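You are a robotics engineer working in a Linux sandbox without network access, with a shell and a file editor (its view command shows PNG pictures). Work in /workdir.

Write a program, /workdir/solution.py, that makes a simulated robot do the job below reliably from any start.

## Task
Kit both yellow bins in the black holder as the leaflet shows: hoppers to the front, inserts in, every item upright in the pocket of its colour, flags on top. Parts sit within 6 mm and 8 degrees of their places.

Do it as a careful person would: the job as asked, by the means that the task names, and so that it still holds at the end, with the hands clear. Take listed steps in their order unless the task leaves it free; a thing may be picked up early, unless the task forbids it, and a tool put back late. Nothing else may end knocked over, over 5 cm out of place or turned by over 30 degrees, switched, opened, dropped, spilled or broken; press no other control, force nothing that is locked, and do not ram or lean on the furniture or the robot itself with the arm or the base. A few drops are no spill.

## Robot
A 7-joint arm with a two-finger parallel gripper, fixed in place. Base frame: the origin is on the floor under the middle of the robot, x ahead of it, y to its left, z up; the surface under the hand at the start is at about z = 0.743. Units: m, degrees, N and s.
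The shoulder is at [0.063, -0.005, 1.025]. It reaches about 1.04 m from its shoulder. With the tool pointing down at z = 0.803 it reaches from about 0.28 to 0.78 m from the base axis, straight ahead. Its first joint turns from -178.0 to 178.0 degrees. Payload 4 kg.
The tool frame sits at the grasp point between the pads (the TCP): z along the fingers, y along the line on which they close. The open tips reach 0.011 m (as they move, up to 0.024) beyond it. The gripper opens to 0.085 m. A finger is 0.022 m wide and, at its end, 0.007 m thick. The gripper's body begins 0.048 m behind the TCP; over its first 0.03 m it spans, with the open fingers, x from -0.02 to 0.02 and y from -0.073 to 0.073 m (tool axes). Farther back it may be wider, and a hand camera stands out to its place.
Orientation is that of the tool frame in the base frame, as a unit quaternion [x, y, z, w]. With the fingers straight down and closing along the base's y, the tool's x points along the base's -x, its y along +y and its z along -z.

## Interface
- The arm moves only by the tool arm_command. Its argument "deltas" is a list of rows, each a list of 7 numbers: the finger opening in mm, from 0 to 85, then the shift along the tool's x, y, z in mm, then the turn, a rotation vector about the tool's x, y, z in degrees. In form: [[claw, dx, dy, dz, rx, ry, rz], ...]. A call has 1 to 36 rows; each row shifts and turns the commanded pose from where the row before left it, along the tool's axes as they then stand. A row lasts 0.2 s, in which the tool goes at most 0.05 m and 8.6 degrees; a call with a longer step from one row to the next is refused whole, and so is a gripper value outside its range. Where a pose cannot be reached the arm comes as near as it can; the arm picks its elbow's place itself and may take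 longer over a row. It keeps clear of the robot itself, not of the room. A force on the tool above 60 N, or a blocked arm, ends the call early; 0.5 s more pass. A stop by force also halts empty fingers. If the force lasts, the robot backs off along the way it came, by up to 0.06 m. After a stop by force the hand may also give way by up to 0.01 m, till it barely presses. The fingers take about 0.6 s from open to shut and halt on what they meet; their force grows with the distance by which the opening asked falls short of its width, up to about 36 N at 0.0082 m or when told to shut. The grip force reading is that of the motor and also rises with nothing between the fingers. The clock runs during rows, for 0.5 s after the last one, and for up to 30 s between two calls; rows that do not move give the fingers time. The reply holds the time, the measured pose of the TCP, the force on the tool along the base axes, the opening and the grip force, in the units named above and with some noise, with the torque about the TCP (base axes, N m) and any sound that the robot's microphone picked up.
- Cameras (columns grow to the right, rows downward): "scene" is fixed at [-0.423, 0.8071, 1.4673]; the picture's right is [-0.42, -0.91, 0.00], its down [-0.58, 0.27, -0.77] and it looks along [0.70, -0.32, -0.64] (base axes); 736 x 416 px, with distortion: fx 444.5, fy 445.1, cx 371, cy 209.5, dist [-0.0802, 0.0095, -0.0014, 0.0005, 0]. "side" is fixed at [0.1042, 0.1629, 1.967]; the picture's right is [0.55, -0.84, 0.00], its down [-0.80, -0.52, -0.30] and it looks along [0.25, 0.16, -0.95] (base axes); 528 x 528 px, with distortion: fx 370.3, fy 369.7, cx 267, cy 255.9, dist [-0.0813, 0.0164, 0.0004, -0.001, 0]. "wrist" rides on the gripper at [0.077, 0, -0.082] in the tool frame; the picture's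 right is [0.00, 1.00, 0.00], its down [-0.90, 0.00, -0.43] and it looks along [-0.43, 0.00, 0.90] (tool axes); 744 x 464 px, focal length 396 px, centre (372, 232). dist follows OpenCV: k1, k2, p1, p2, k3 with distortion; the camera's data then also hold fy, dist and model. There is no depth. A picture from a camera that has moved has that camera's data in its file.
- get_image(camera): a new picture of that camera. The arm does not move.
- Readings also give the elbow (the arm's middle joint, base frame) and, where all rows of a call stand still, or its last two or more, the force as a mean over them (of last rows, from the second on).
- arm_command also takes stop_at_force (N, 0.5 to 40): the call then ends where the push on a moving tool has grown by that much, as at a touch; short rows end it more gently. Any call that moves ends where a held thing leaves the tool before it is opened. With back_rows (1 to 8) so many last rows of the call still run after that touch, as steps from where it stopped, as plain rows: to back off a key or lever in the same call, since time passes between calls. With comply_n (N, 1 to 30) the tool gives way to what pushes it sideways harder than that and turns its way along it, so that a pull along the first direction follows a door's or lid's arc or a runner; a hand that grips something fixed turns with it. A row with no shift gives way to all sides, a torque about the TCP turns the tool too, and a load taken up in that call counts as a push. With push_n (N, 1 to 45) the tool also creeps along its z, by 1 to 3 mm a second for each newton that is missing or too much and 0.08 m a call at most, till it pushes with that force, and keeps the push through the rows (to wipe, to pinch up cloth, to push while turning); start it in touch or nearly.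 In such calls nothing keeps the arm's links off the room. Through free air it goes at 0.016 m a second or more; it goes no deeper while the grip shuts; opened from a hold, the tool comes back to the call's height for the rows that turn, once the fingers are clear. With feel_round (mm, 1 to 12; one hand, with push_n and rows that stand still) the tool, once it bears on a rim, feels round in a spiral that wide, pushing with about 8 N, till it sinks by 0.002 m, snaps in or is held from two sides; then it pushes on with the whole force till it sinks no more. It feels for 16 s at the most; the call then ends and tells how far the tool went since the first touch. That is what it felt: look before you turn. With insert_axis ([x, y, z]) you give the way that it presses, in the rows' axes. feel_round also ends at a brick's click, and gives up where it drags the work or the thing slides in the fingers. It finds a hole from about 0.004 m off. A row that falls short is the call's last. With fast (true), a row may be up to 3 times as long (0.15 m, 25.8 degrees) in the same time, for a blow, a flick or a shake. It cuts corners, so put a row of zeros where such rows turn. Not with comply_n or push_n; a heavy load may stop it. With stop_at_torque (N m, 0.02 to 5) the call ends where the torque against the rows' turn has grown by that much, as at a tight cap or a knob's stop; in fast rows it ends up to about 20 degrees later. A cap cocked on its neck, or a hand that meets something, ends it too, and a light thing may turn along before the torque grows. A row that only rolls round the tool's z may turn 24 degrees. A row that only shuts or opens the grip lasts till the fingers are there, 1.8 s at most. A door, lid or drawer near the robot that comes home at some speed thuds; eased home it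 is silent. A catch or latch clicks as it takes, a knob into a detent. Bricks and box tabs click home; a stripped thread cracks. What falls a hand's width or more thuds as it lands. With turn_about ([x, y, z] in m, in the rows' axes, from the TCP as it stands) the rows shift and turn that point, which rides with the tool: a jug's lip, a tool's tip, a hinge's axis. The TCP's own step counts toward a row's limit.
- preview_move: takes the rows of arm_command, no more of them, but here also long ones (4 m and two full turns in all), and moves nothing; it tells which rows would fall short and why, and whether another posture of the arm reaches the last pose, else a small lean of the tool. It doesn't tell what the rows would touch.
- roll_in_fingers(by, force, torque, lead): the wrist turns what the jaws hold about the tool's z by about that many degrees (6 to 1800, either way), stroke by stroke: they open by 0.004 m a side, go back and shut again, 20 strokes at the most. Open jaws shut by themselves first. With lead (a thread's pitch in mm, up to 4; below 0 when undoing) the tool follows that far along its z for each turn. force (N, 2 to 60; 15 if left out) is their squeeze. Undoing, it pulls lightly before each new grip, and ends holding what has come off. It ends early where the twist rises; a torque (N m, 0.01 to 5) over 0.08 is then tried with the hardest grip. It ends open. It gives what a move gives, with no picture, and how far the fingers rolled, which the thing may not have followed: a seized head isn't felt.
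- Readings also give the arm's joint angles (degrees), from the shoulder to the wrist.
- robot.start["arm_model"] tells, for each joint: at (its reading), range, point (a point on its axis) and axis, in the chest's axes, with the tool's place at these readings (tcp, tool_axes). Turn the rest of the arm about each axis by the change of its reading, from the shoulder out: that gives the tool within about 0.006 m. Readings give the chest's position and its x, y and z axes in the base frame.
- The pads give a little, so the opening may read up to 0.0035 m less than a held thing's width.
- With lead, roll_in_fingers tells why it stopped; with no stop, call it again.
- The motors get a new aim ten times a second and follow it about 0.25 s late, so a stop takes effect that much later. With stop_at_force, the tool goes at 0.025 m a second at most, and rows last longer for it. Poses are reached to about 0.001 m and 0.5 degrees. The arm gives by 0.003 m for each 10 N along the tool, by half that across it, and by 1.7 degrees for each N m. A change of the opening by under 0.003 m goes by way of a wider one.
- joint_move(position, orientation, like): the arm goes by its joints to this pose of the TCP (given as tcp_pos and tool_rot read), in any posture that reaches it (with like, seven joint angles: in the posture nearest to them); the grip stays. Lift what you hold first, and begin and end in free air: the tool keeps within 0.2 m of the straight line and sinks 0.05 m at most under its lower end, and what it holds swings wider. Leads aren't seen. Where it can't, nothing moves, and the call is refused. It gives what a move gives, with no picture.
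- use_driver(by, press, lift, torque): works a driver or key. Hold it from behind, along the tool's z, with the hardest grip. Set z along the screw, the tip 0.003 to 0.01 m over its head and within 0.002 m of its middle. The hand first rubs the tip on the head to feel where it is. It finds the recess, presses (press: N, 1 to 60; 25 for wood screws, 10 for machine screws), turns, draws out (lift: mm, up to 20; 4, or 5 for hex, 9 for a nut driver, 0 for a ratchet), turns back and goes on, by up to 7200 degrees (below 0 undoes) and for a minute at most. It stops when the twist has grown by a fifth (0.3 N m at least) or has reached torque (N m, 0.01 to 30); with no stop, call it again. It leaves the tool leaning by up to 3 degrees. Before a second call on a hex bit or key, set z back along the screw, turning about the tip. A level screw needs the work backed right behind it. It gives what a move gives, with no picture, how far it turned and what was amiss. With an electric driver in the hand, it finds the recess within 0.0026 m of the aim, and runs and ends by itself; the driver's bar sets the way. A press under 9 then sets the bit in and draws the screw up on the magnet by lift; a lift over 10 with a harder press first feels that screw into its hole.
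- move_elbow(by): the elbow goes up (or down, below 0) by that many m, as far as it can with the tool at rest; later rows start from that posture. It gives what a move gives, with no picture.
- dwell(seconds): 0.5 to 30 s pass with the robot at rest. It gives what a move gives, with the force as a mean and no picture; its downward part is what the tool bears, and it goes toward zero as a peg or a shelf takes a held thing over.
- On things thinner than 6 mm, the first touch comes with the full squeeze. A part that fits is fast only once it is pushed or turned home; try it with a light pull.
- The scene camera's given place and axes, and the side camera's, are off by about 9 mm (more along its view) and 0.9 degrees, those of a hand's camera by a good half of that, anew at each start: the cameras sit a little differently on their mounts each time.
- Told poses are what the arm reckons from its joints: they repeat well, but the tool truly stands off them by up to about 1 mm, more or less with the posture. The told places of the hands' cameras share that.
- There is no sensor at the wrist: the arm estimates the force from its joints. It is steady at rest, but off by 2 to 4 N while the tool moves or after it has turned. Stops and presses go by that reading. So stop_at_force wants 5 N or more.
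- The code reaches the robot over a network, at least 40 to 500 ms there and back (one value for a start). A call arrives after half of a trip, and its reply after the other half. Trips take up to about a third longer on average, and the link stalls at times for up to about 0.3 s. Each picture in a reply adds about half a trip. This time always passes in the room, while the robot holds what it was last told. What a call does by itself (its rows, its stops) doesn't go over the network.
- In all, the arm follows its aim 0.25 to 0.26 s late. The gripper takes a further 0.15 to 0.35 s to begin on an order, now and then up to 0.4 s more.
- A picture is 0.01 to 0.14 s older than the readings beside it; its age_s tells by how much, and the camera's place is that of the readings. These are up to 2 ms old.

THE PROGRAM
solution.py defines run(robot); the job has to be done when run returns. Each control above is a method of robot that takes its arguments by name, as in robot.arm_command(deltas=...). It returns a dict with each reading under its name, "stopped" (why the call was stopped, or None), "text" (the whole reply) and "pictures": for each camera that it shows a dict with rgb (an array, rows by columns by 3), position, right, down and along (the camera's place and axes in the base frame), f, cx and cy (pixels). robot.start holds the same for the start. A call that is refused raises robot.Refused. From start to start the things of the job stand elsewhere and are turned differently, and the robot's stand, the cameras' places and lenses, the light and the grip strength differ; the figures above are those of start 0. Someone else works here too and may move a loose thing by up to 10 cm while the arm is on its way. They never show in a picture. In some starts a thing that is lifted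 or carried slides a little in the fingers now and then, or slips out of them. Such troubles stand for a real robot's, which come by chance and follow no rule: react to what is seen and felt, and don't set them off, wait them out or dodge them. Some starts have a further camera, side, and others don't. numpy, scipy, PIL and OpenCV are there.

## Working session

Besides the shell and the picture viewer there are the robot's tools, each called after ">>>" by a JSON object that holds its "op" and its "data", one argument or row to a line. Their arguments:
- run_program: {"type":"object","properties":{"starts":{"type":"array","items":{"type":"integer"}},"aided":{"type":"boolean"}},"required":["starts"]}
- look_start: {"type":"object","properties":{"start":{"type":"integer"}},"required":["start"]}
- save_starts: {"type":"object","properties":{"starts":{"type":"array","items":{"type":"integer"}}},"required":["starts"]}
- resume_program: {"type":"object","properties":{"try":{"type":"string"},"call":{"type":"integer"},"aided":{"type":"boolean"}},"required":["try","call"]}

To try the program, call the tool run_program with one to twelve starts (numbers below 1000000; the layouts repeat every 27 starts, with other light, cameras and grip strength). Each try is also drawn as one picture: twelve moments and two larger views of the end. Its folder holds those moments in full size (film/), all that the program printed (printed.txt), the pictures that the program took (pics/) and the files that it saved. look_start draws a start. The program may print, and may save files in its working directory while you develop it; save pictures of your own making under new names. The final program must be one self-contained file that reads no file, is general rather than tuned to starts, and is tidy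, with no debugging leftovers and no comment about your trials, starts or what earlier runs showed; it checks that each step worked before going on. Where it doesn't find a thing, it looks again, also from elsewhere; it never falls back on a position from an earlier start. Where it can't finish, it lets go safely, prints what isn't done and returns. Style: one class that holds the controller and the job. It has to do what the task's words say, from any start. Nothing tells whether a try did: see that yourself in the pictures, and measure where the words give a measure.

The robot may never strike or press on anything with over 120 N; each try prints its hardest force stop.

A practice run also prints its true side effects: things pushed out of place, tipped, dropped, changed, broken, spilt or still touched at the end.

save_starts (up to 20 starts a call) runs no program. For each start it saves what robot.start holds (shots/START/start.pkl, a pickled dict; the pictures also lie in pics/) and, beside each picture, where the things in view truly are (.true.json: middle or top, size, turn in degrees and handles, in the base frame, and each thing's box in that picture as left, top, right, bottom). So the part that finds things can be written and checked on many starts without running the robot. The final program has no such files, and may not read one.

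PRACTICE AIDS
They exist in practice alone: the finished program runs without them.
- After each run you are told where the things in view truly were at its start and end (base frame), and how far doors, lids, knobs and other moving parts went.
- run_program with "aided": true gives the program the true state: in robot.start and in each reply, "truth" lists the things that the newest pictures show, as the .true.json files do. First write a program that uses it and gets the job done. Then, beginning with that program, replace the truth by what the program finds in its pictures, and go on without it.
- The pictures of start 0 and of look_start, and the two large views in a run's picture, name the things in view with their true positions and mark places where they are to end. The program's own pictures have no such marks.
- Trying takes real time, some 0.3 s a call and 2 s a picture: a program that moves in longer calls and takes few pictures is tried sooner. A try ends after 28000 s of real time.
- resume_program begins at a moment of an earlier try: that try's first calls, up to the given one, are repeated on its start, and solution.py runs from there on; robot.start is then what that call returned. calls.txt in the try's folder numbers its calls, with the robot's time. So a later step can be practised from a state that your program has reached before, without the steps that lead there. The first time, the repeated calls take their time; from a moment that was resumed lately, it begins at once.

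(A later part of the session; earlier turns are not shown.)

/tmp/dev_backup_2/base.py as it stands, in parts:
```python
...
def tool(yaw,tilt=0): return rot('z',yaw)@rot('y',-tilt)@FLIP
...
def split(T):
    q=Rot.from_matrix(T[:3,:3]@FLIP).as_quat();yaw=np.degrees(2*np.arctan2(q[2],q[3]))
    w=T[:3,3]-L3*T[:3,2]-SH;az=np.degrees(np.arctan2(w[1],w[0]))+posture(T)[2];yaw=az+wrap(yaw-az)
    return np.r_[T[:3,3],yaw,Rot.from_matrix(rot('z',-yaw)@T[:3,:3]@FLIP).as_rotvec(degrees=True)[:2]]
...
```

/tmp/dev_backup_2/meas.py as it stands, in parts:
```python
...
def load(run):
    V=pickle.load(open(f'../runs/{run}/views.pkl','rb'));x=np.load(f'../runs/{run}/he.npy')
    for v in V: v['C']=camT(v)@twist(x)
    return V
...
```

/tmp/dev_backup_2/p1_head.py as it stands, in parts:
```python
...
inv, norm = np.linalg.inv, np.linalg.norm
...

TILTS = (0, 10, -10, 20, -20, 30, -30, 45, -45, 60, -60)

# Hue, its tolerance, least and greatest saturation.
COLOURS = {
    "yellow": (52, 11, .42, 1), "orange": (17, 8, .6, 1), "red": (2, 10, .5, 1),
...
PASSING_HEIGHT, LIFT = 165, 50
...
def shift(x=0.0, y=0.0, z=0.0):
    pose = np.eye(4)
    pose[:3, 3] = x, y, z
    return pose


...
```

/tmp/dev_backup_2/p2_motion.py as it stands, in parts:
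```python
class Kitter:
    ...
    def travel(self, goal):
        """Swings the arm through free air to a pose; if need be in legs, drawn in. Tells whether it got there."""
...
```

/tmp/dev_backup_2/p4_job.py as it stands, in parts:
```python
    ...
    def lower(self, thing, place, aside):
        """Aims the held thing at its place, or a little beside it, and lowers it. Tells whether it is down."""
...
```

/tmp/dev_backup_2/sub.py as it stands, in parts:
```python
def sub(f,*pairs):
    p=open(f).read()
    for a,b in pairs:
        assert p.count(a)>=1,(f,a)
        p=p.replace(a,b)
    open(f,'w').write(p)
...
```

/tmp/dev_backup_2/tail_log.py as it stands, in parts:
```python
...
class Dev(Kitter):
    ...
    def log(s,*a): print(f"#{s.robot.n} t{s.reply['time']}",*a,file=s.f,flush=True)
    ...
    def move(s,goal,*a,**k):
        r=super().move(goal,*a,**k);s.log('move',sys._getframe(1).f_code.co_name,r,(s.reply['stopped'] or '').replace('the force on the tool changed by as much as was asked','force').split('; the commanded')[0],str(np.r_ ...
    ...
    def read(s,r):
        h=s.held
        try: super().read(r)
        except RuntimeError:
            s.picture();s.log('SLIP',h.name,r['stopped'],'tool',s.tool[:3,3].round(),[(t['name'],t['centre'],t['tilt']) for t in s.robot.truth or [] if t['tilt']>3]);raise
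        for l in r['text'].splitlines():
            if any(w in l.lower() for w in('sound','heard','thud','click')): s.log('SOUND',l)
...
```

```bash
cd /workdir/dev; cat p4_job.py
```

```text
    # ---------------------------------------------------------------- looking around

    def look(self, point, yaw, tilt=25, distance=500):
        """Aims the wrist camera at a point, as nearly as asked. Returns the view in a list, or an empty one."""
        for more, aside in sorted(product((0, 10, 20, 30, -15), range(-90, 91, 15)),
                                  key=lambda change: abs(change[0]) + .4 * abs(change[1])):
            turned = downward(yaw + aside, tilt + more)
            tool = self.raised(shift(*point - apply(turned @ self.mount, (0, 0, distance))) @ turned)
            if self.distance(self.hand(tool, self.gap), self.known()) > 15 and self.travel(tool):
                return [self.picture()]
        return []

    def find_holder(self):
        for azimuth in sorted((45, 0, -45, 80), key=lambda angle: abs(angle - .7 * bearing(self.tool[:2, 3]))):
            centre = turn(z=azimuth) @ shift(520, 0, self.table)
            views = self.look(centre[:3, 3], azimuth)
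            self.find(self.holder, views, centre, (300, 330), least=.4)
            if self.holder.pose is not None:
                if self.holder.pose[:2, 1] @ self.holder.pose[:2, 3] < 0:
                    self.holder.pose = self.holder.pose @ shift(y=-8) @ turn(z=180)
                self.holder.done = True
                return views
        raise RuntimeError("the holder isn't to be seen")

    def sweep(self, stations):
        """Views of the bench from some stations (x, y, yaw, tilt) in the holder's frame."""
        self.fingers(OPEN)
        heading = bearing(self.holder.pose[:2, 1])
        return [view for x, y, yaw, tilt in stations
                for view in self.look(apply(self.holder.pose, (x, y, 0)), heading + yaw, tilt)]

    def find_standing(self, things, views):
        """Searches the whole bench for those of the things that aren't known yet."""
        centre = self.holder.pose @ shift(*BENCH_MIDDLE)
        for thing in things:
            rack = self.racks.get(thing.kind)
            if thing.pose is not None or rack and rack.pose is None:
                continue
            if rack:
                self.find(thing, views, rack.pose, (60, 15), [shift(z=RACK_FLOOR)], least=.3)
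            elif thing.kind == "bin":
                self.find(thing, views, centre @ shift(400 * np.sign(thing.seat[0, 3])), (300, 360))
            else:
                self.find(thing, views, centre, BENCH_HALF)

    def survey(self):
        """Finds everything on the bench, and with it how the wrist camera sits on its mount."""
        views = self.find_holder() + self.sweep(STATIONS[0])
        self.calibrate([self.holder], views, (24, 16, 10, 5))
        self.find_standing(self.inserts, views)
        self.calibrate(self.known(), views, (5, 3, 2))
        order = self.bins + self.things
        self.find_standing(order, views)
        for stations in STATIONS[1:]:
            if len(self.known()) < len(self.things):
                more = self.sweep(stations)
                self.find_standing(order, more)
                views += more
                self.find_standing(order, views)
        self.calibrate(self.known(self.leaflet), views, (3, 2, 2))

    def lose(self, thing):
        thing.last, thing.pose, thing.done = thing.pose, None, False

    def recheck(self, views):
        """Forgets the places of loose things that should show in these views but don't."""
        fixed = [self.holder, self.leaflet] + [part.parent for part in self.parts if part.done]
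        for thing in self.known(*fixed):
            share, count = self.agreement(thing, views)
            if count > 70 and share < .25:
                self.lose(thing)

    def locate(self, thing, views, centre, extent):
        """Searches views for a lost thing: where it was, standing elsewhere, lying, or propped on something."""
        if thing.last is not None:
            thing.pose = thing.last
            if self.fit(thing, views, reaches=(4, 2)) > .55:
                return
            thing.pose = None
        if thing.kind in self.racks:
            self.find_standing([thing], views)
        score = .45 if thing.pose is None else self.agreement(thing, views)[0] + .1
        if score < SURE:
            score = self.find(thing, views, centre, extent, rests(thing, (0, 90)), score)
        if score < SURE:
            propped = rests(thing, (20,)) if thing.high[0] > 55 else rests(thing, (0, 90, 60, 30), (10, 38))
            self.find(thing, views, centre, extent, propped, score + .1, LOOSE)

    def search(self, thing):
        """Looks for a lost thing, and for what else has moved: around its last place, then all over the bench."""
        rounds = [(stations, shift(*BENCH_MIDDLE), BENCH_HALF) for stations in STATIONS]
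        if thing.last is not None:
            x, y, _ = apply(inv(self.holder.pose), middle(posed(thing, thing.last)))
            rounds.insert(0, ([(x, y, yaw, tilt) for yaw, tilt in ALL_ROUND], shift(x, y), (260, 260)))
        for stations, centre, extent in rounds:
            views = self.sweep(stations)
            self.recheck(views)
            for lost in self.things:
                if lost.pose is None and (lost is thing or lost.last is not None):
                    self.locate(lost, views, self.holder.pose @ centre, extent)
            if thing.pose is not None:
                return True
        return False

    # ---------------------------------------------------------------- planning

    @staticmethod
    def holds(thing, tilt, length):
        """The ways to hold a thing with this tilt and length of pad: the tool's pose in its frame, and the width."""
        rise = length * np.cos(np.radians(tilt)) + 9 * np.sin(np.radians(abs(tilt)))
        return [(shift(x, y, tips + rise) @ downward(yaw + side, tilt) @ shift(z=length - finger_reach(width)), width)
                for x, y, tips, yaw, width in HOLDS[thing.kind][1] for side in (0, 180)]

    def access(self, thing, pose, grip, gap):
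        """The tool's way up from a thing at `pose`, first straight, then back if need be, and its merit; or None."""
        body, tool = posed(thing, pose), pose @ grip
        low = self.joints(tool) if tool[2, 2] < -.3 and abs(tool[2, 1]) < .6 else None
        if low is None or any(norm(to_step(inv(tried) @ tool)) < 16 for tried in self.blocked):
            return None
        hand, others = self.hand(tool, gap), self.known(thing)
        if apply(tool, hand.wire)[:, 2].min() < self.table + 1.5 or self.distance(hand, [body], 1) < 1:
            return None
        room = self.distance(hand, others, 10)
        rise = np.array([0, 0, 1]) - tool[2, 1] * tool[:3, 1]
        clear = shift(*LIFT * rise) @ tool
        inward = turn(z=bearing(self.shoulder - apply(tool, (0, 0, -WRIST_TO_TCP))))[:3, 0]
        for back in (0, 20, 40, 60, 80) if room >= 1 and self.joints(clear) is not None else ():
            above = shift(*back * inward) @ self.raised(tool, [body])
            high = self.joints(above)
            if high is None or np.abs(low - high).max() > 75:
                continue
            for at in np.linspace(clear, above, 6 if back else 3):
                bodies = [posed(hand, at)] + [posed(thing, at @ inv(grip))] * (back > 0)
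                room = min(self.distance(one, others, room) for one in bodies)
            merit = room - .02 * np.abs(low[[4, 6]]).sum() - .1 * norm(grip[:2, 3]) - .05 * back
            merit -= 40 * abs(tool[2, 1]) + .01 * norm((pose - thing.pose)[:2, 3])
            place = SimpleNamespace(pose=pose, rise=rise, above=above, merit=merit, final=False)
            return place if room >= 1 else None
        return None

    def plan(self, thing, goals, steepest=60, source=None):
        """The best way to take a thing from where it is, or from `source`, to one of the goals, or None."""
        spins = range(0, 360, 15 if thing.kind in RADIUS else 180 if thing.kind in ("carton", "flag") else 360)
        starts = [(thing.pose if source is None else source) @ turn(z=spin) for spin in spins]
        full = HOLDS[thing.kind][0]
        plans = []
        lengths = [full] if lean(thing.pose) < 45 else range(min(full, 12), -8, -3)
        for length, tilt in product(lengths, [tilt for tilt in TILTS if abs(tilt) <= steepest]):
            if plans and (abs(tilt) > abs(plans[0].tilt) + 20 or length < plans[0].length):
                break
            for grip, width in self.holds(thing, tilt, length):
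                start = best_of(self.access(thing, pose, grip, width + 18) for pose in starts)
                goal = start and best_of(self.access(thing, pose, grip, width + 7) for pose in goals)
                if goal:
                    merit = start.merit + goal.merit - .3 * abs(tilt) + .05 * tilt - .3 * width * (thing.kind == "flag")
                    plans.append(SimpleNamespace(tilt=tilt, length=length, grip=grip, width=width,
                                                 start=start, goal=goal, merit=merit))
        return best_of(plans)

    def stages(self, thing):
        """Poses within easy reach where a thing can be set down upright and out of the way, to be taken anew."""
        rack = self.racks.get(thing.kind)
        if rack:
            slots = product((-SLOTS[thing.kind], SLOTS[thing.kind]), range(0, 360, 30 if thing.kind in RADIUS else 180))
            poses = [rack.pose @ shift(x, 0, RACK_FLOOR) @ turn(z=yaw) for x, yaw in slots if rack.pose is not None]
            return [pose for pose in poses if self.distance(posed(thing, pose), self.known(thing, rack)) > 6]
        if thing.kind == "bin":
            backwards = self.holder.pose @ thing.seat @ shift(y=-14) @ turn(z=180)
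            if self.distance(posed(thing, backwards), self.known(thing, self.holder)) > 6:
                return [backwards] + self.free_spots(thing)
        return self.free_spots(thing)

    def free_spots(self, thing):
        """Upright poses on the bench, in each turn those with most room that aren't far from the thing."""
        cell, corner = 5, self.holder.pose @ shift(*np.subtract(BENCH_MIDDLE, BENCH_HALF))
        free = np.pad(np.ones([2 * half // cell - 3 for half in BENCH_HALF[::-1]], np.uint8), 2)
        for other in self.known(thing) + [posed(one, self.holder.pose @ one.seat) for one in self.bins]:
            paint(free, apply(inv(corner) @ other.pose, other.wire) / cell, 0)
        room = cell * cv2.distanceTransform(free, cv2.DIST_L2, 5)
        spots = apply(corner, np.dstack([*np.indices(free.shape)[::-1] * cell, 0 * free]))[..., :2]
        reach = norm(spots - self.shoulder[:2], axis=2)
        room_needed = np.where((reach > 360) & (reach < 680 + thing.high[1]), 15, np.inf)
        poses = []
        for yaw in range(0, 360, 30):
            left = cv2.erode(room, paint(np.zeros((71, 71), np.uint8), apply(turn(z=yaw), thing.wire) / cell + 35, 1))
            merit = (left >= room_needed) * (200 + np.minimum(left, 60) - norm(spots - middle(thing)[:2], axis=2) / 15)
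            best = islice(peaks(merit, max(0, merit.max() - 30), 12), 6)
            poses += [corner @ shift(u * cell, v * cell) @ turn(z=yaw) for u, v in best]
        return poses

    def route(self, thing):
        """A plan that brings a thing to its seat, or to a spot from where it can be brought there; or None."""
        seat = [thing.parent.pose @ thing.seat]
        plan = (self.plan(thing, seat, 45)
                or self.plan(thing, [pose for pose in self.stages(thing) if self.plan(thing, seat, 30, pose)])
                or self.plan(thing, seat))
        if plan:
            plan.goal.final = plan.goal.pose is seat[0]
        return plan

    def hindrance(self, thing, plan):
        """An item that the seated thing would hit or shut in, or that keeps the hand from the thing; or None."""
        waiting = [item for item in self.items if item.pose is not None and not item.done and item is not thing]
        start, thing.pose = thing.pose, thing.parent.pose @ thing.seat
        close = [item for item in waiting if self.distance(thing, [item], 40) < 40]
        close = [item for item in close if self.distance(thing, [item]) < 5 or not self.plan(item, self.stages(item))]
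        thing.pose = start
        for item in () if plan or close else [item for item in waiting if self.distance(thing, [item], 150) < 150]:
            start, item.pose = item.pose, None
            if not close and self.route(thing):
                close.append(item)
            item.pose = start
        return close[0] if close else None

    # ---------------------------------------------------------------- handling

    @staticmethod
    def seated(thing):
        off = inv(thing.parent.pose @ thing.seat) @ thing.pose
        twist = {"bin": 1, "insert": 1, "carton": 2, "flag": 2}.get(thing.kind, 0) * bearing(off[:2, 0])
        return norm(off[:3, 3]) < 4.5 and lean(off) < 6 and abs(wrap(twist)) < 10

    def pick(self, thing, plan):
        """Comes down on a thing, looking at it on the way, grips it and lifts it."""
        start = plan.start
        self.fingers(plan.width + 18)
        if not self.travel(start.above):
            self.blocked.append(start.pose @ plan.grip)
            raise RuntimeError("the arm has no free way there")
        thing.pose = start.pose
        for height, options in ((LIFT, {}), (0, {"stop_at_force": 8})):
            self.confirm(thing, start.pose)
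            if not self.move(shift(*height * start.rise) @ thing.pose @ plan.grip, **options):
                self.blocked.append(start.pose @ plan.grip)
                self.lose(thing)
                raise RuntimeError("the hand was stopped on the way down")
        self.confirm(thing, start.pose)
        self.fingers(max(0, plan.width - (10 if thing.high[0] > 55 or lean(thing.pose) > 45 else 7)))
        if abs(self.opening - plan.width) > 3.5:
            self.fingers(plan.width + 18)
            self.lose(thing)
            raise RuntimeError("not gripped as meant")
        self.held, self.grip, thing.width = thing, self.gripped(thing, plan), self.opening
        self.move(shift(*LIFT * start.rise) @ self.tool, 12)
        self.move(start.above)

    def confirm(self, thing, expected):
        """Measures where a thing stands in a new picture, and makes sure that this is about where it was."""
        before = thing.pose
        if self.fit(thing, [self.picture()]) < .35 or norm((thing.pose - expected)[:3, 3]) > 7:
            thing.pose = before
            self.lose(thing)
            raise RuntimeError("not where it was")

    def gripped(self, thing, plan):
        """The tool's pose in the frame of a thing that the jaws have centred and squared, and that sags in them."""
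        step = to_step(inv(plan.grip) @ inv(thing.pose) @ self.tool) * (1, 0, 1, 0, 1, 0)
        across, pads = plan.grip[:3, 1], plan.grip[:3, 3]
        sag = SAG * (pads @ across) * np.cross((0, 0, 1), across)
        return shift(*pads) @ turn(*sag) @ shift(*-pads) @ plan.grip @ to_pose(step)

    def aim(self, thing, place):
        """Sees where the seat is and how the held thing has slid or swung. Returns the tool's pose in its frame."""
        view = self.picture()
        pads, gripped = view.hand.pose @ shift(z=5), view.hand.pose @ inv(self.grip)
        spread = (2, .3, 1, 1, 2, 1) if thing.kind == "bin" else (2, .3, 3, .5, 3, .5)
        best, best_pose = .25, gripped
        for slide, swing in product((0, 9, 18), (0, 5, -5, 11, -11, 18, -18)):
            thing.pose = shift(z=-slide) @ pads @ turn(y=swing) @ inv(pads) @ gripped
            score = self.fit(thing, [view], spread, pads, (12, 8, 5, 3, 2)) - .1 * bool(slide or swing)
            if score > best:
                best, best_pose = score, thing.pose
            if best > SURE:
                break
        thing.pose = best_pose
        if place.final:
            self.fit(thing.parent, [view], NUDGED, reaches=(6, 4, 2))
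            place.pose = thing.parent.pose @ thing.seat
        return inv(thing.pose) @ view.hand.pose

    def lower(self, thing, place, aside):
        """Aims the held thing at its place, or a little beside it, and lowers it. Tells whether it is down."""
        self.grip = self.aim(thing, place)
        self.move(shift(z=LIFT) @ place.pose @ shift(*aside) @ self.grip, stop_at_force=10)
        if self.reply["stopped"] or norm((inv(self.aim(thing, place)) - inv(self.grip))[:3, 3]) > 6.5 + norm(aside):
            return False
        tool = place.pose @ shift(*aside) @ self.grip
        self.move(shift(z=LIFT - 12) @ tool, stop_at_force=10)
        self.move(shift(z=-2) @ tool, 5, stop_at_force=14)
        return self.tool[2, 3] - tool[2, 3] < 5

    def put(self, thing, place):
        """Carries the held thing over a place, sets it down, lets it go and looks at it. Tells if it is down."""
        if not self.travel(place.above):
            return False
        for aside in ((0, 0), (0, 0), (2.5, 0), (-2.5, 0), (0, 2.5), (0, -2.5)):
            if self.lower(thing, place, aside):
                break
            self.move(shift(z=LIFT) @ self.tool, 15)
            self.move(place.above)
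        else:
            return False
        self.let_go()
        self.move(place.above)
        thing.pose = place.pose
        thing.done = place.final
        if self.fit(thing, [self.picture()], NUDGED, reaches=(4, 2)) < .3:
            self.lose(thing)
        return True

    def let_go(self):
        thing, self.held = self.held, None
        thing.pose = self.tool @ inv(self.grip)
        self.fingers(thing.width + 7)
        self.move(shift(z=LIFT) @ self.tool, 15)

    def withdraw(self):
        """Eases down whatever is still held until it bears, lets it go, and takes the hand up clear."""
        try:
            if self.held:
                thing = self.held
                height = apply(self.tool @ inv(self.grip), thing.wire)[:, 2].min() - self.table
                self.move(shift(z=-height) @ self.tool, 10, stop_at_force=8)
                self.let_go()
                self.lose(thing)
            self.move(self.raised(self.tool))
        except (RuntimeError, self.robot.Refused) as trouble:
            print(f"Withdrawing: {trouble}")

    def transfer(self, thing, plan):
        """Moves a thing as planned. Where that fails, it goes back to where it came from."""
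        self.pick(thing, plan)
        if not self.put(thing, plan.goal):
            self.blocked.append(plan.goal.pose @ plan.grip)
            self.put(thing, plan.start)
            raise RuntimeError("it couldn't be set down there")

    def deliver(self, thing):
        """Brings a thing to its seat; it is sought, freed, stood up and taken anew as need be."""
        self.blocked = []
        for _ in range(9):
            try:
                if thing.done:
                    return
                if thing.pose is None and not self.search(thing):
                    print(f"{thing.name}: not to be seen")
                    return
                thing.done = self.seated(thing)
                if thing.done:
                    return
                plan = self.route(thing)
                item = self.hindrance(thing, plan)
                plan = self.plan(item, self.stages(item)) if item else plan
                if not plan:
                    print(f"{thing.name}: no way to take it")
                    return
                self.transfer(item or thing, plan)
            except (RuntimeError, self.robot.Refused) as trouble:
                print(f"{thing.name}: {trouble}")
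                self.withdraw()

    def work(self):
        """Does the leaflet's steps in order. Only in the last round does it go on past a step that isn't complete."""
        try:
            self.survey()
            for last_round in (False, False, True):
                for step in (self.bins, self.inserts, self.items, self.flags):
                    for thing in step:
                        if thing.parent.done:
                            self.deliver(thing)
                    if not last_round and not all(thing.done for thing in step):
                        break
                self.recheck(self.sweep([(0, 0, yaw, tilt) for yaw, tilt in ALL_ROUND]))
                if all(thing.done for thing in self.parts):
                    print("Both kits are complete.")
                    return
        except (RuntimeError, self.robot.Refused) as trouble:
            print(f"Stopping: {trouble}")
            self.withdraw()
        print("Not done:", ", ".join(thing.name for thing in self.parts if not thing.done))


def run(robot):
    Kitter(robot).work()
```

```bash
cd /workdir/dev; cat tail_log.py build.sh lg.sh rg.sh sub.py common.py t8.py t10.py; ls ../runs | tail -30; df -h /workdir | tail -1
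```

```text
import pickle,time,sys,traceback
class Spy:
    def __init__(s,robot): s.r=robot;s.start=robot.start;s.Refused=robot.Refused;s.truth=robot.start.get('truth');s.n=0;s.pics=0
    def __getattr__(s,name):
        def f(**kw):
            try: o=getattr(s.r,name)(**kw)
            except s.Refused as e: s.k.log('REFUSED',name,np.round(s.k.reply['joint angles']).tolist(),np.round(kw.get('like',[])).tolist(),str(e));raise
            s.n+=1
            if name=='get_image': s.truth=o.get('truth');s.pics+=1
            return o
        return f
class Dev(Kitter):
    def __init__(s,robot):
        s.f=open('log.txt','w');s.quiet=0;s.t0=time.time();super().__init__(robot)
    def log(s,*a): print(f"#{s.robot.n} t{s.reply['time']}",*a,file=s.f,flush=True)
    def err(s,t): return str(true_err(s,t,s.robot.truth) or '').replace(',','')
    def dump(s,name): pickle.dump(dict(poses=[t.pose for t in s.things],correction=s.correction,table=s.table,grey=s.grey,done=[t.done for t in s.things],lasts=[t.last for t in s.things]),open(name+'.pkl','wb'))
    def picture(s,camera='wrist'):
        v=super().picture(camera);v.n=s.robot.n;pickle.dump(dict(poses=[t.pose for t in s.things],correction=s.correction,table=s.table,grey=s.grey,done=[t.done for t in s.things],lasts=[t.last for t in s.things],opening=s.opening,tool=s.tool,truth=s.robot.truth,grip=s.grip,held=s.held and [t is s.held for t in s.things].index(True),call=s.robot.n,pic=s.robot.pics,camera=camera),open('states.pkl','ab'));return v
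    def find(s,t,*a,**k):
        s.quiet+=1;r=super().find(t,*a,**k);s.quiet-=1;s.log('find',t.name,None if t.pose is None else round(r,2),s.err(t));return r
    def fit(s,t,views,*a,**k):
        p=t.pose;r=super().fit(t,views,*a,**k)
        if not s.quiet:
            s.log('fit',sys._getframe(1).f_code.co_name,t.name,round(r,2),'moved',str(to_step(inv(p)@t.pose).round(1).tolist()).replace(',',''),'err',s.err(t))
            cv2.imwrite(f'v{views[0].n:03d}.jpg',draw(s,views[0],[t]+([s.held] if s.held else [])))
        return r
    def move(s,goal,*a,**k):
        r=super().move(goal,*a,**k);s.log('move',sys._getframe(1).f_code.co_name,r,(s.reply['stopped'] or '').replace('the force on the tool changed by as much as was asked','force').split('; the commanded')[0],str(np.r_[(s.tool-goal)[:3,3],to_step(inv(goal)@s.tool)[3:]].round(1).tolist()).replace(',',''),'F',s.reply['wrist_force'],round(s.opening,1));return r
    def fingers(s,g): super().fingers(g);s.log('fingers',g,round(s.opening,1),s.reply['grasp_force'],s.reply['stopped'] or '')
    def read(s,r):
        h=s.held
        try: super().read(r)
        except RuntimeError:
            s.picture();s.log('SLIP',h.name,r['stopped'],'tool',s.tool[:3,3].round(),[(t['name'],t['centre'],t['tilt']) for t in s.robot.truth or [] if t['tilt']>3]);raise
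        for l in r['text'].splitlines():
            if any(w in l.lower() for w in('sound','heard','thud','click')): s.log('SOUND',l)
    def lose(s,t): s.log('LOSE',sys._getframe(1).f_code.co_name,t.name,s.err(t));super().lose(t)
    def pick(s,t,plan):
        s.log('PICK',t.name,'tilt',plan.tilt,'at',plan.grip[:2,3].round(),'w',plan.width,'len',plan.length,'lean',round(lean(t.pose)),'final',plan.goal.final,'merit',round(plan.start.merit),round(plan.goal.merit),'real',round(time.time()-s.t0));return super().pick(t,plan)
    def survey(s):
        super().survey();s.log('SURVEY',to_step(s.correction['wrist']).round(2),round(s.table,1),'missing',[t.name for t in s.things if t.pose is None],'real',round(time.time()-s.t0));s.dump('survey')
def run(robot):
    k=Dev(Spy(robot));k.robot.k=k
    import builtins
    def pr(*a,**kw):
        builtins.print(*a,**kw)
        if not kw: k.log('SAY',*a)
    globals()['print']=pr
    try: k.work()
    except Exception as e: k.log(traceback.format_exc());print('CRASH',repr(e))
    finally: k.dump('end');k.log('END real',round(time.time()-k.t0))
#!/bin/bash
cd /workdir/dev
if [ -n "$1" ]; then cat p1_head.py p2_motion.py p3_vision.py p4_job.py devlib.py "$1" > ../solution.py; else cat p1_head.py p2_motion.py p3_vision.py p4_job.py > ../solution.py; fi
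python3 -m py_compile ../solution.py
#!/bin/bash
# lg.sh run regex
grep -E "$2" /workdir/runs/$1/log.txt | sed -E 's/ t[0-9.]+//; s/-0\.0/0/g; s/([ [])0\.0\b/\10/g; s/stopped in row//; s/ merit.*//' | cut -c1-${3:-150}
#!/bin/bash
# rg.sh run from to regex
awk -v a=$2 -v b=$3 '{n=substr($1,2)+0; if(n>=a&&n<=b)print}' /workdir/runs/$1/log.txt | grep -E "${4:-.}" | sed -E 's/ t[0-9.]+//; s/-0\.0/0/g; s/([ [])0\.0\b/\10/g; s/stopped in row//; s/ merit.*//; s/,//g' | cut -c1-135
def sub(f,*pairs):
    p=open(f).read()
    for a,b in pairs:
        assert p.count(a)>=1,(f,a)
        p=p.replace(a,b)
    open(f,'w').write(p)
def between(f,a,b,new):
    p=open(f).read();i=p.index(a);j=p.index(b,i) if b else len(p)
    open(f,'w').write(p[:i]+new+p[j:])
import sys,pickle,time,os
exec(''.join(open(f).read() for f in('p1_head.py','p2_motion.py','p3_vision.py','p4_job.py','devlib.py') if os.path.exists(f)))
from mont import mont
np.set_printoptions(suppress=True,linewidth=200)
class Fake:
    def __init__(s,n): s.start=pickle.load(open(f'../shots/{n}/start.pkl','rb'))
    def get_image(s,camera): return {'pictures':{camera:s.next}}
def set_truth(k,tr):
    for t,d in zip(ORDER(k),tr):
        t.pose=shift(d['centre'][0]*1000,d['centre'][1]*1000,d['foot_top_z'][0]*1000)@turn(z=d['yaw'])
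        if t.kind=='bin': t.pose=t.pose@turn(z=180)@shift(y=11.5)
    k.flags[1].pose=k.flags[0].pose@shift(-80);k.racks['flag'].pose=k.flags[0].pose@shift(-40,0,-6);k.racks['anchor'].pose=k.items[6].pose@turn(z=1)@shift(30,0,-6)
def load(n):
    r=Fake(n);k=Kitter(r);V=[]
    if n==9:
        D=pickle.load(open('../runs/005_start9/views.pkl','rb'));x=np.load('../runs/005_start9/he.npy');k.correction['wrist']=to_pose(np.r_[x[:3]*1000,np.degrees(x[3:6])])
        for d in D: d['pic']=d
    else: D=pickle.load(open(f'../runs/006_start{n}/views.pkl','rb'))
    k.grey['wrist']=k.bench_grey(np.vstack([d['pic']['rgb'] for d in D[:9]]).astype(np.float32))
    for d in D: r.next=d['pic'];V.append(k.picture())
    return r,k,V,D[0]['truth']

import glob,json
def states(run):
    f=open(f'../runs/{run}/states.pkl','rb');S=[]
    while True:
        try: S.append(pickle.load(f))
        except EOFError: break
    F=sorted(x for x in glob.glob(f'../runs/{run}/pics/*.png') if not os.path.basename(x).startswith('000_'));F.sort(key=lambda x:int(os.path.basename(x).split('_')[0]))
    for s,x in zip(S,F): s['file']=x
    return S
def restore(k,s):
    for t,p in zip(k.things,s['poses']): t.pose=p
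    k.correction=dict(s['correction']);k.table=s['table'];k.grey=dict(s['grey'])
    k.bench=s.get('bench')
    for t,d,l in zip(k.things,s.get('done',[]),s.get('lasts',[])): t.done=d;t.last=l
    if 'tool' in s: k.tool=s['tool'];k.opening=k.gap=s['opening'];k.grip=s['grip'];k.held=s['held'] and k.things[s['held']]
def view_of(k,s):
    d=json.load(open(s['file'][:-3]+'json'));d['rgb']=cv2.imread(s['file'])[:,:,::-1];k.robot.next=d;k.opening=s['opening'];k.tool=s['tool'];return k.picture(s['camera'])
def at(run,call):
    k=Kitter(Fake(0));s=[s for s in states(run) if s['call']==call][0];restore(k,s);return k,view_of(k,s),s
def surveyed(run):
    """Kitter after the survey, its views, and the truth."""
    k=Kitter(Fake(int(run.split('start')[1])%27));D=pickle.load(open(f'../runs/{run}/survey.pkl','rb'));restore(k,D)
    n=int([l for l in open(f'../runs/{run}/log.txt') if 'SURVEY' in l][0].split()[0][1:])
    S=[s for s in states(run) if s['call']<=n];V=[view_of(k,s) for s in S];return k,V,S[0]['truth']
def why(k,t,p,g,gap):
    tool=p@g
    if k.joints(tool) is None: return 'J'
    h=k.hand(tool,gap)
    if apply(tool,h.wire)[:,2].min()<k.table+1.5: return 'table'
    if k.distance(h,[posed(t,p)],1)<1: return 'self'
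    for o in k.known(t):
        if k.distance(h,[o])<1: return o.name
    return 'ok' if k.access(t,p,g,gap) else 'up'
from common import *
run=sys.argv[1];name=sys.argv[2];a,b=int(sys.argv[3]),int(sys.argv[4])
last=None
for s in states(run):
    if a<=s['call']<=b:
        r=[(t['centre'],t['yaw'],t['tilt']) for t in s['truth'] or [] if name in t['name']]
        if r!=last: print(s['call'],s['tool'][:3,3].round(),round(s['opening'],1),r,os.path.basename(s['file']))
        last=r
# offline planning over surveyed runs
from common import *
def dry(k):
    out=[];k.holder.done=True
    if 0: k.bench = np.vstack([apply(thing.pose, thing.wire[thing.wire[:, 2] < 5]) for thing in k.known()])
    for t in k.parts:
        if t.pose is None: out.append(t.name+':MISSING')
        for _ in range(4):
            if t.pose is None: break
            p=k.route(t);it=k.hindrance(t,p)
            if it: p=k.plan(it,k.stages(it))
            if not p: out.append(t.name+':NONE'+(' '+it.name if it else ''));break
            m=it or t;m.pose=p.goal.pose;m.staged=True
            out.append(('' if p.goal.final else f'[{m.name}->{apply(inv(k.holder.pose),m.pose[:3,3]).round()[:2]}]')+str(p.tilt)+('(%d,%d)'%tuple(p.grip[:2,3]) if m.kind=='bin' else 'w%d'%p.width if m.kind=='flag' else ''))
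            if p.goal.final: break
        t.pose=t.parent.pose@t.seat;t.done=True
    return out
if __name__=='__main__':
  for run in sys.argv[1:]:
    k=Kitter(Fake(0));restore(k,pickle.load(open(f'layouts/{run}.pkl' if run.isdigit() else f'../runs/{run}/survey.pkl','rb')));t0=time.time()
    print(run,*dry(k),round(time.time()-t0),'s')
002_start1
004_start0
005_start9
006_start10
006_start11
006_start18
006_start2
006_start6
006_start8
007_start9
008_start9
009_start9
010_start9
011_start9
012_start0
012_start11
012_start9
013_start0
013_start1
013_start11
013_start2
013_start3
013_start4
014_start4
015_start13
015_start21
015_start3
015_start4
015_start6
015_start8
/dev/vda        252G  2.9G   79G   4% /
```

```bash
cd /workdir/runs; for r in 01[2-5]_*; do grep -H "SLIP" $r/log.txt | cut -c1-230; done; cd ../dev; cat devlib.py
```

```text
013_start0/log.txt:#124 t311.5 SLIP teal bottle stopped in row 6: the held thing left the tool; the commanded pose is now the measured one tool [157. 454. 904.] []
013_start0/log.txt:#333 t752.7 SLIP brown carton the held thing left the tool; the commanded pose is now the measured one tool [ 698.  -17. 1020.] []
013_start0/log.txt:#352 t793.3 SLIP brown carton the held thing left the tool; the commanded pose is now the measured one tool [ 612.  227. 1020.] []
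013_start1/log.txt:#51 t141.2 SLIP yellow bin stopped in row 6: the held thing left the tool; the commanded pose is now the measured one tool [ 462. -572. 1026.] [('kit bin', [0.472, -0.564, 0.824], 22), ('safety pin carton', [0.3
013_start2/log.txt:#41 t117.0 SLIP yellow bin stopped in row 6: the held thing left the tool; the commanded pose is now the measured one tool [130. 556. 910.] []
015_start21/log.txt:#235 t597.5 SLIP black carton the held thing left the tool; the commanded pose is now the measured one tool [ 316.  374. 1016.] []
015_start6/log.txt:#559 t1150.2 SLIP brown carton stopped in row 6: the held thing left the tool; the commanded pose is now the measured one tool [595.  71. 902.] []
ORDER=lambda k:[k.inserts[0],k.bins[0],k.items[3],k.items[2],k.items[0],k.items[1],k.items[4],k.items[5],k.flags[0],k.inserts[1],k.bins[1],k.items[10],k.items[11],k.items[6],k.items[7],k.items[8]]
def true_err(k,thing,truth):
    if not truth or thing.pose is None: return None
    names={'bin':'kit bin','insert':'pocket insert','anchor':'floor anchor','red flag':'kit flag','blue can':'chain spray can','red cartridge':'grease cartridge','purple bottle':'threadlocker bottle','teal bottle':'oil bottle','green carton':'sensor carton','black carton':'fuse carton','brown carton':'safety pin carton','pink carton':'shim carton','white cartridge':'resin cartridge'}
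    n=names.get(thing.kind) or names.get(thing.name);c=apply(thing.pose,(thing.low+thing.high)/2)
    ts=[t for t in truth if t['name']==n]
    if not ts: return None
    t=min(ts,key=lambda t:norm(np.array(t['centre'])*1000-c))
    dy=bearing(thing.pose[:2,0])-t['yaw']+(180 if thing.kind=='bin' else 0);dy=0 if thing.kind in RADIUS else wrap(dy) if thing.kind in('bin','insert') else wrap(2*dy)/2
    return np.r_[c-np.array(t['centre'])*1000,dy,lean(thing.pose),t['tilt']].round(1).tolist()
def draw(k,view,things,s=1):
    im=np.clip(view.rgb*140,0,255).astype(np.uint8)[:,:,::-1];im=cv2.resize(im,None,fx=s,fy=s,interpolation=cv2.INTER_CUBIC)
    for t in things:
        if t.pose is None: continue
        m=k.edges(t,view,3)
        for p,w,d in zip(k.pixels(view,apply(inv(k.eye(view))@t.pose,m.points)),m.weight,m.miss):
            cv2.circle(im,tuple(((p+.5)*s*16-8).astype(int).tolist()),12,(0,255,0) if w>.3 and abs(d)<1.5 else (255,0,255),-1,cv2.LINE_AA,4)
    return im
```

```bash
cd /workdir/dev; python3 - <<'E'
from sub import *
sub('p4_job.py',
("""        self.move(shift(z=LIFT) @ place.pose @ shift(*aside) @ self.grip, stop_at_force=10)
""","""        tool = shift(*aside) @ place.pose @ self.grip
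        self.move(shift(z=LIFT) @ tool, stop_at_force=10)
"""),
("""        tool = place.pose @ shift(*aside) @ self.grip
        self.move(shift(z=LIFT - 12)""","""        self.move(shift(z=LIFT - 12)"""),
("tool[2, 3] < 5\n","tool[2, 3] < 8\n"),
("""        for aside in ((0, 0), (0, 0), (2.5, 0), (-2.5, 0), (0, 2.5), (0, -2.5)):
            if self.lower(thing, place, aside):
""","""        across = self.tool[:3, 1]
        for x, y in TRIES:
            if self.lower(thing, place, x * np.cross((0, 0, 1), across) + y * across):
"""))
sub('p1_head.py',("TILTS = (0, 10, -10, 20, -20, 30, -30, 45, -45, 60, -60)\n","""TILTS = (0, 10, -10, 20, -20, 30, -30, 45, -45, 60, -60)
# Where to set a thing down, try after try: this far beside its place, along the pads and across them.
TRIES = ((0, 0), (0, 0), (4, 0), (-4, 0), (0, 2.5), (0, -2.5))
"""))
E
cat > mkdrop.py <<'E'
# mkdrop.py "start:idx/mode,idx/mode" ... -> tail_drop.py ; idx into parts (0,1 bins 2,3 inserts 4 purple 5 teal 6 red 7 blue 8 green 9 black 10,11 anchors 12 white 13 orange 14 brown 15 pink 16,17 flags)
# modes: l = at top of lift with sideways motion, m = midway, p = over the place
import sys,pickle
D={}
for a in sys.argv[1:]:
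    n,r=a.split(':');key=tuple(pickle.load(open(f'../shots/{n}/start.pkl','rb'))['joint angles'])
    D[key]={int(x.split('/')[0]):x.split('/')[1] for x in r.split(',')}
s=open('tail_log.py').read()
s=s.replace("def run(robot):",f'''DROPS={D!r}
class Drop(Dev):
    def __init__(s,robot):
        super().__init__(robot);j=np.array(robot.start['joint angles']);s.drops=dict(next((v for k,v in DROPS.items() if np.abs(j-k).max()<.35),{{}}))
    def put(s,t,place):
        i=[p is t for p in s.parts].index(True);mode=s.drops.pop(i,None)
        if mode:
            way=(place.above-s.tool)[:3,3]*(1,1,0);d=way/norm(way)
            if mode=='m': s.move(shift(*d*min(90,norm(way)/3))@s.tool)
            if mode=='p': s.travel(place.above)
            v=(s.tool[:3,:3].T@d*(4 if mode=='p' else 14)).tolist();s.log('INJECT',t.name,mode)
            s.read(s.robot.arm_command(deltas=[[s.gap,*v,0,0,0]]+[[s.opening+8,*v,0,3,0]]*4)|{{'finger_gap':1}})
            s.read(s.robot.arm_command(deltas=[[s.gap,0,0,0,0,0,0]]*5))
        return super().put(t,place)
def run(robot):''').replace("k=Dev(Spy","k=Drop(Spy")
open('tail_drop.py','w').write(s)
E
python3 mkdrop.py 5:4/l,7/l,10/l,16/l 7:2/l,6/l,8/l 9:5/m,9/m,12/m,17/m 10:0/l,11/m,13/m,15/l && ./build.sh tail_drop.py
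```

```text
(no output)
```

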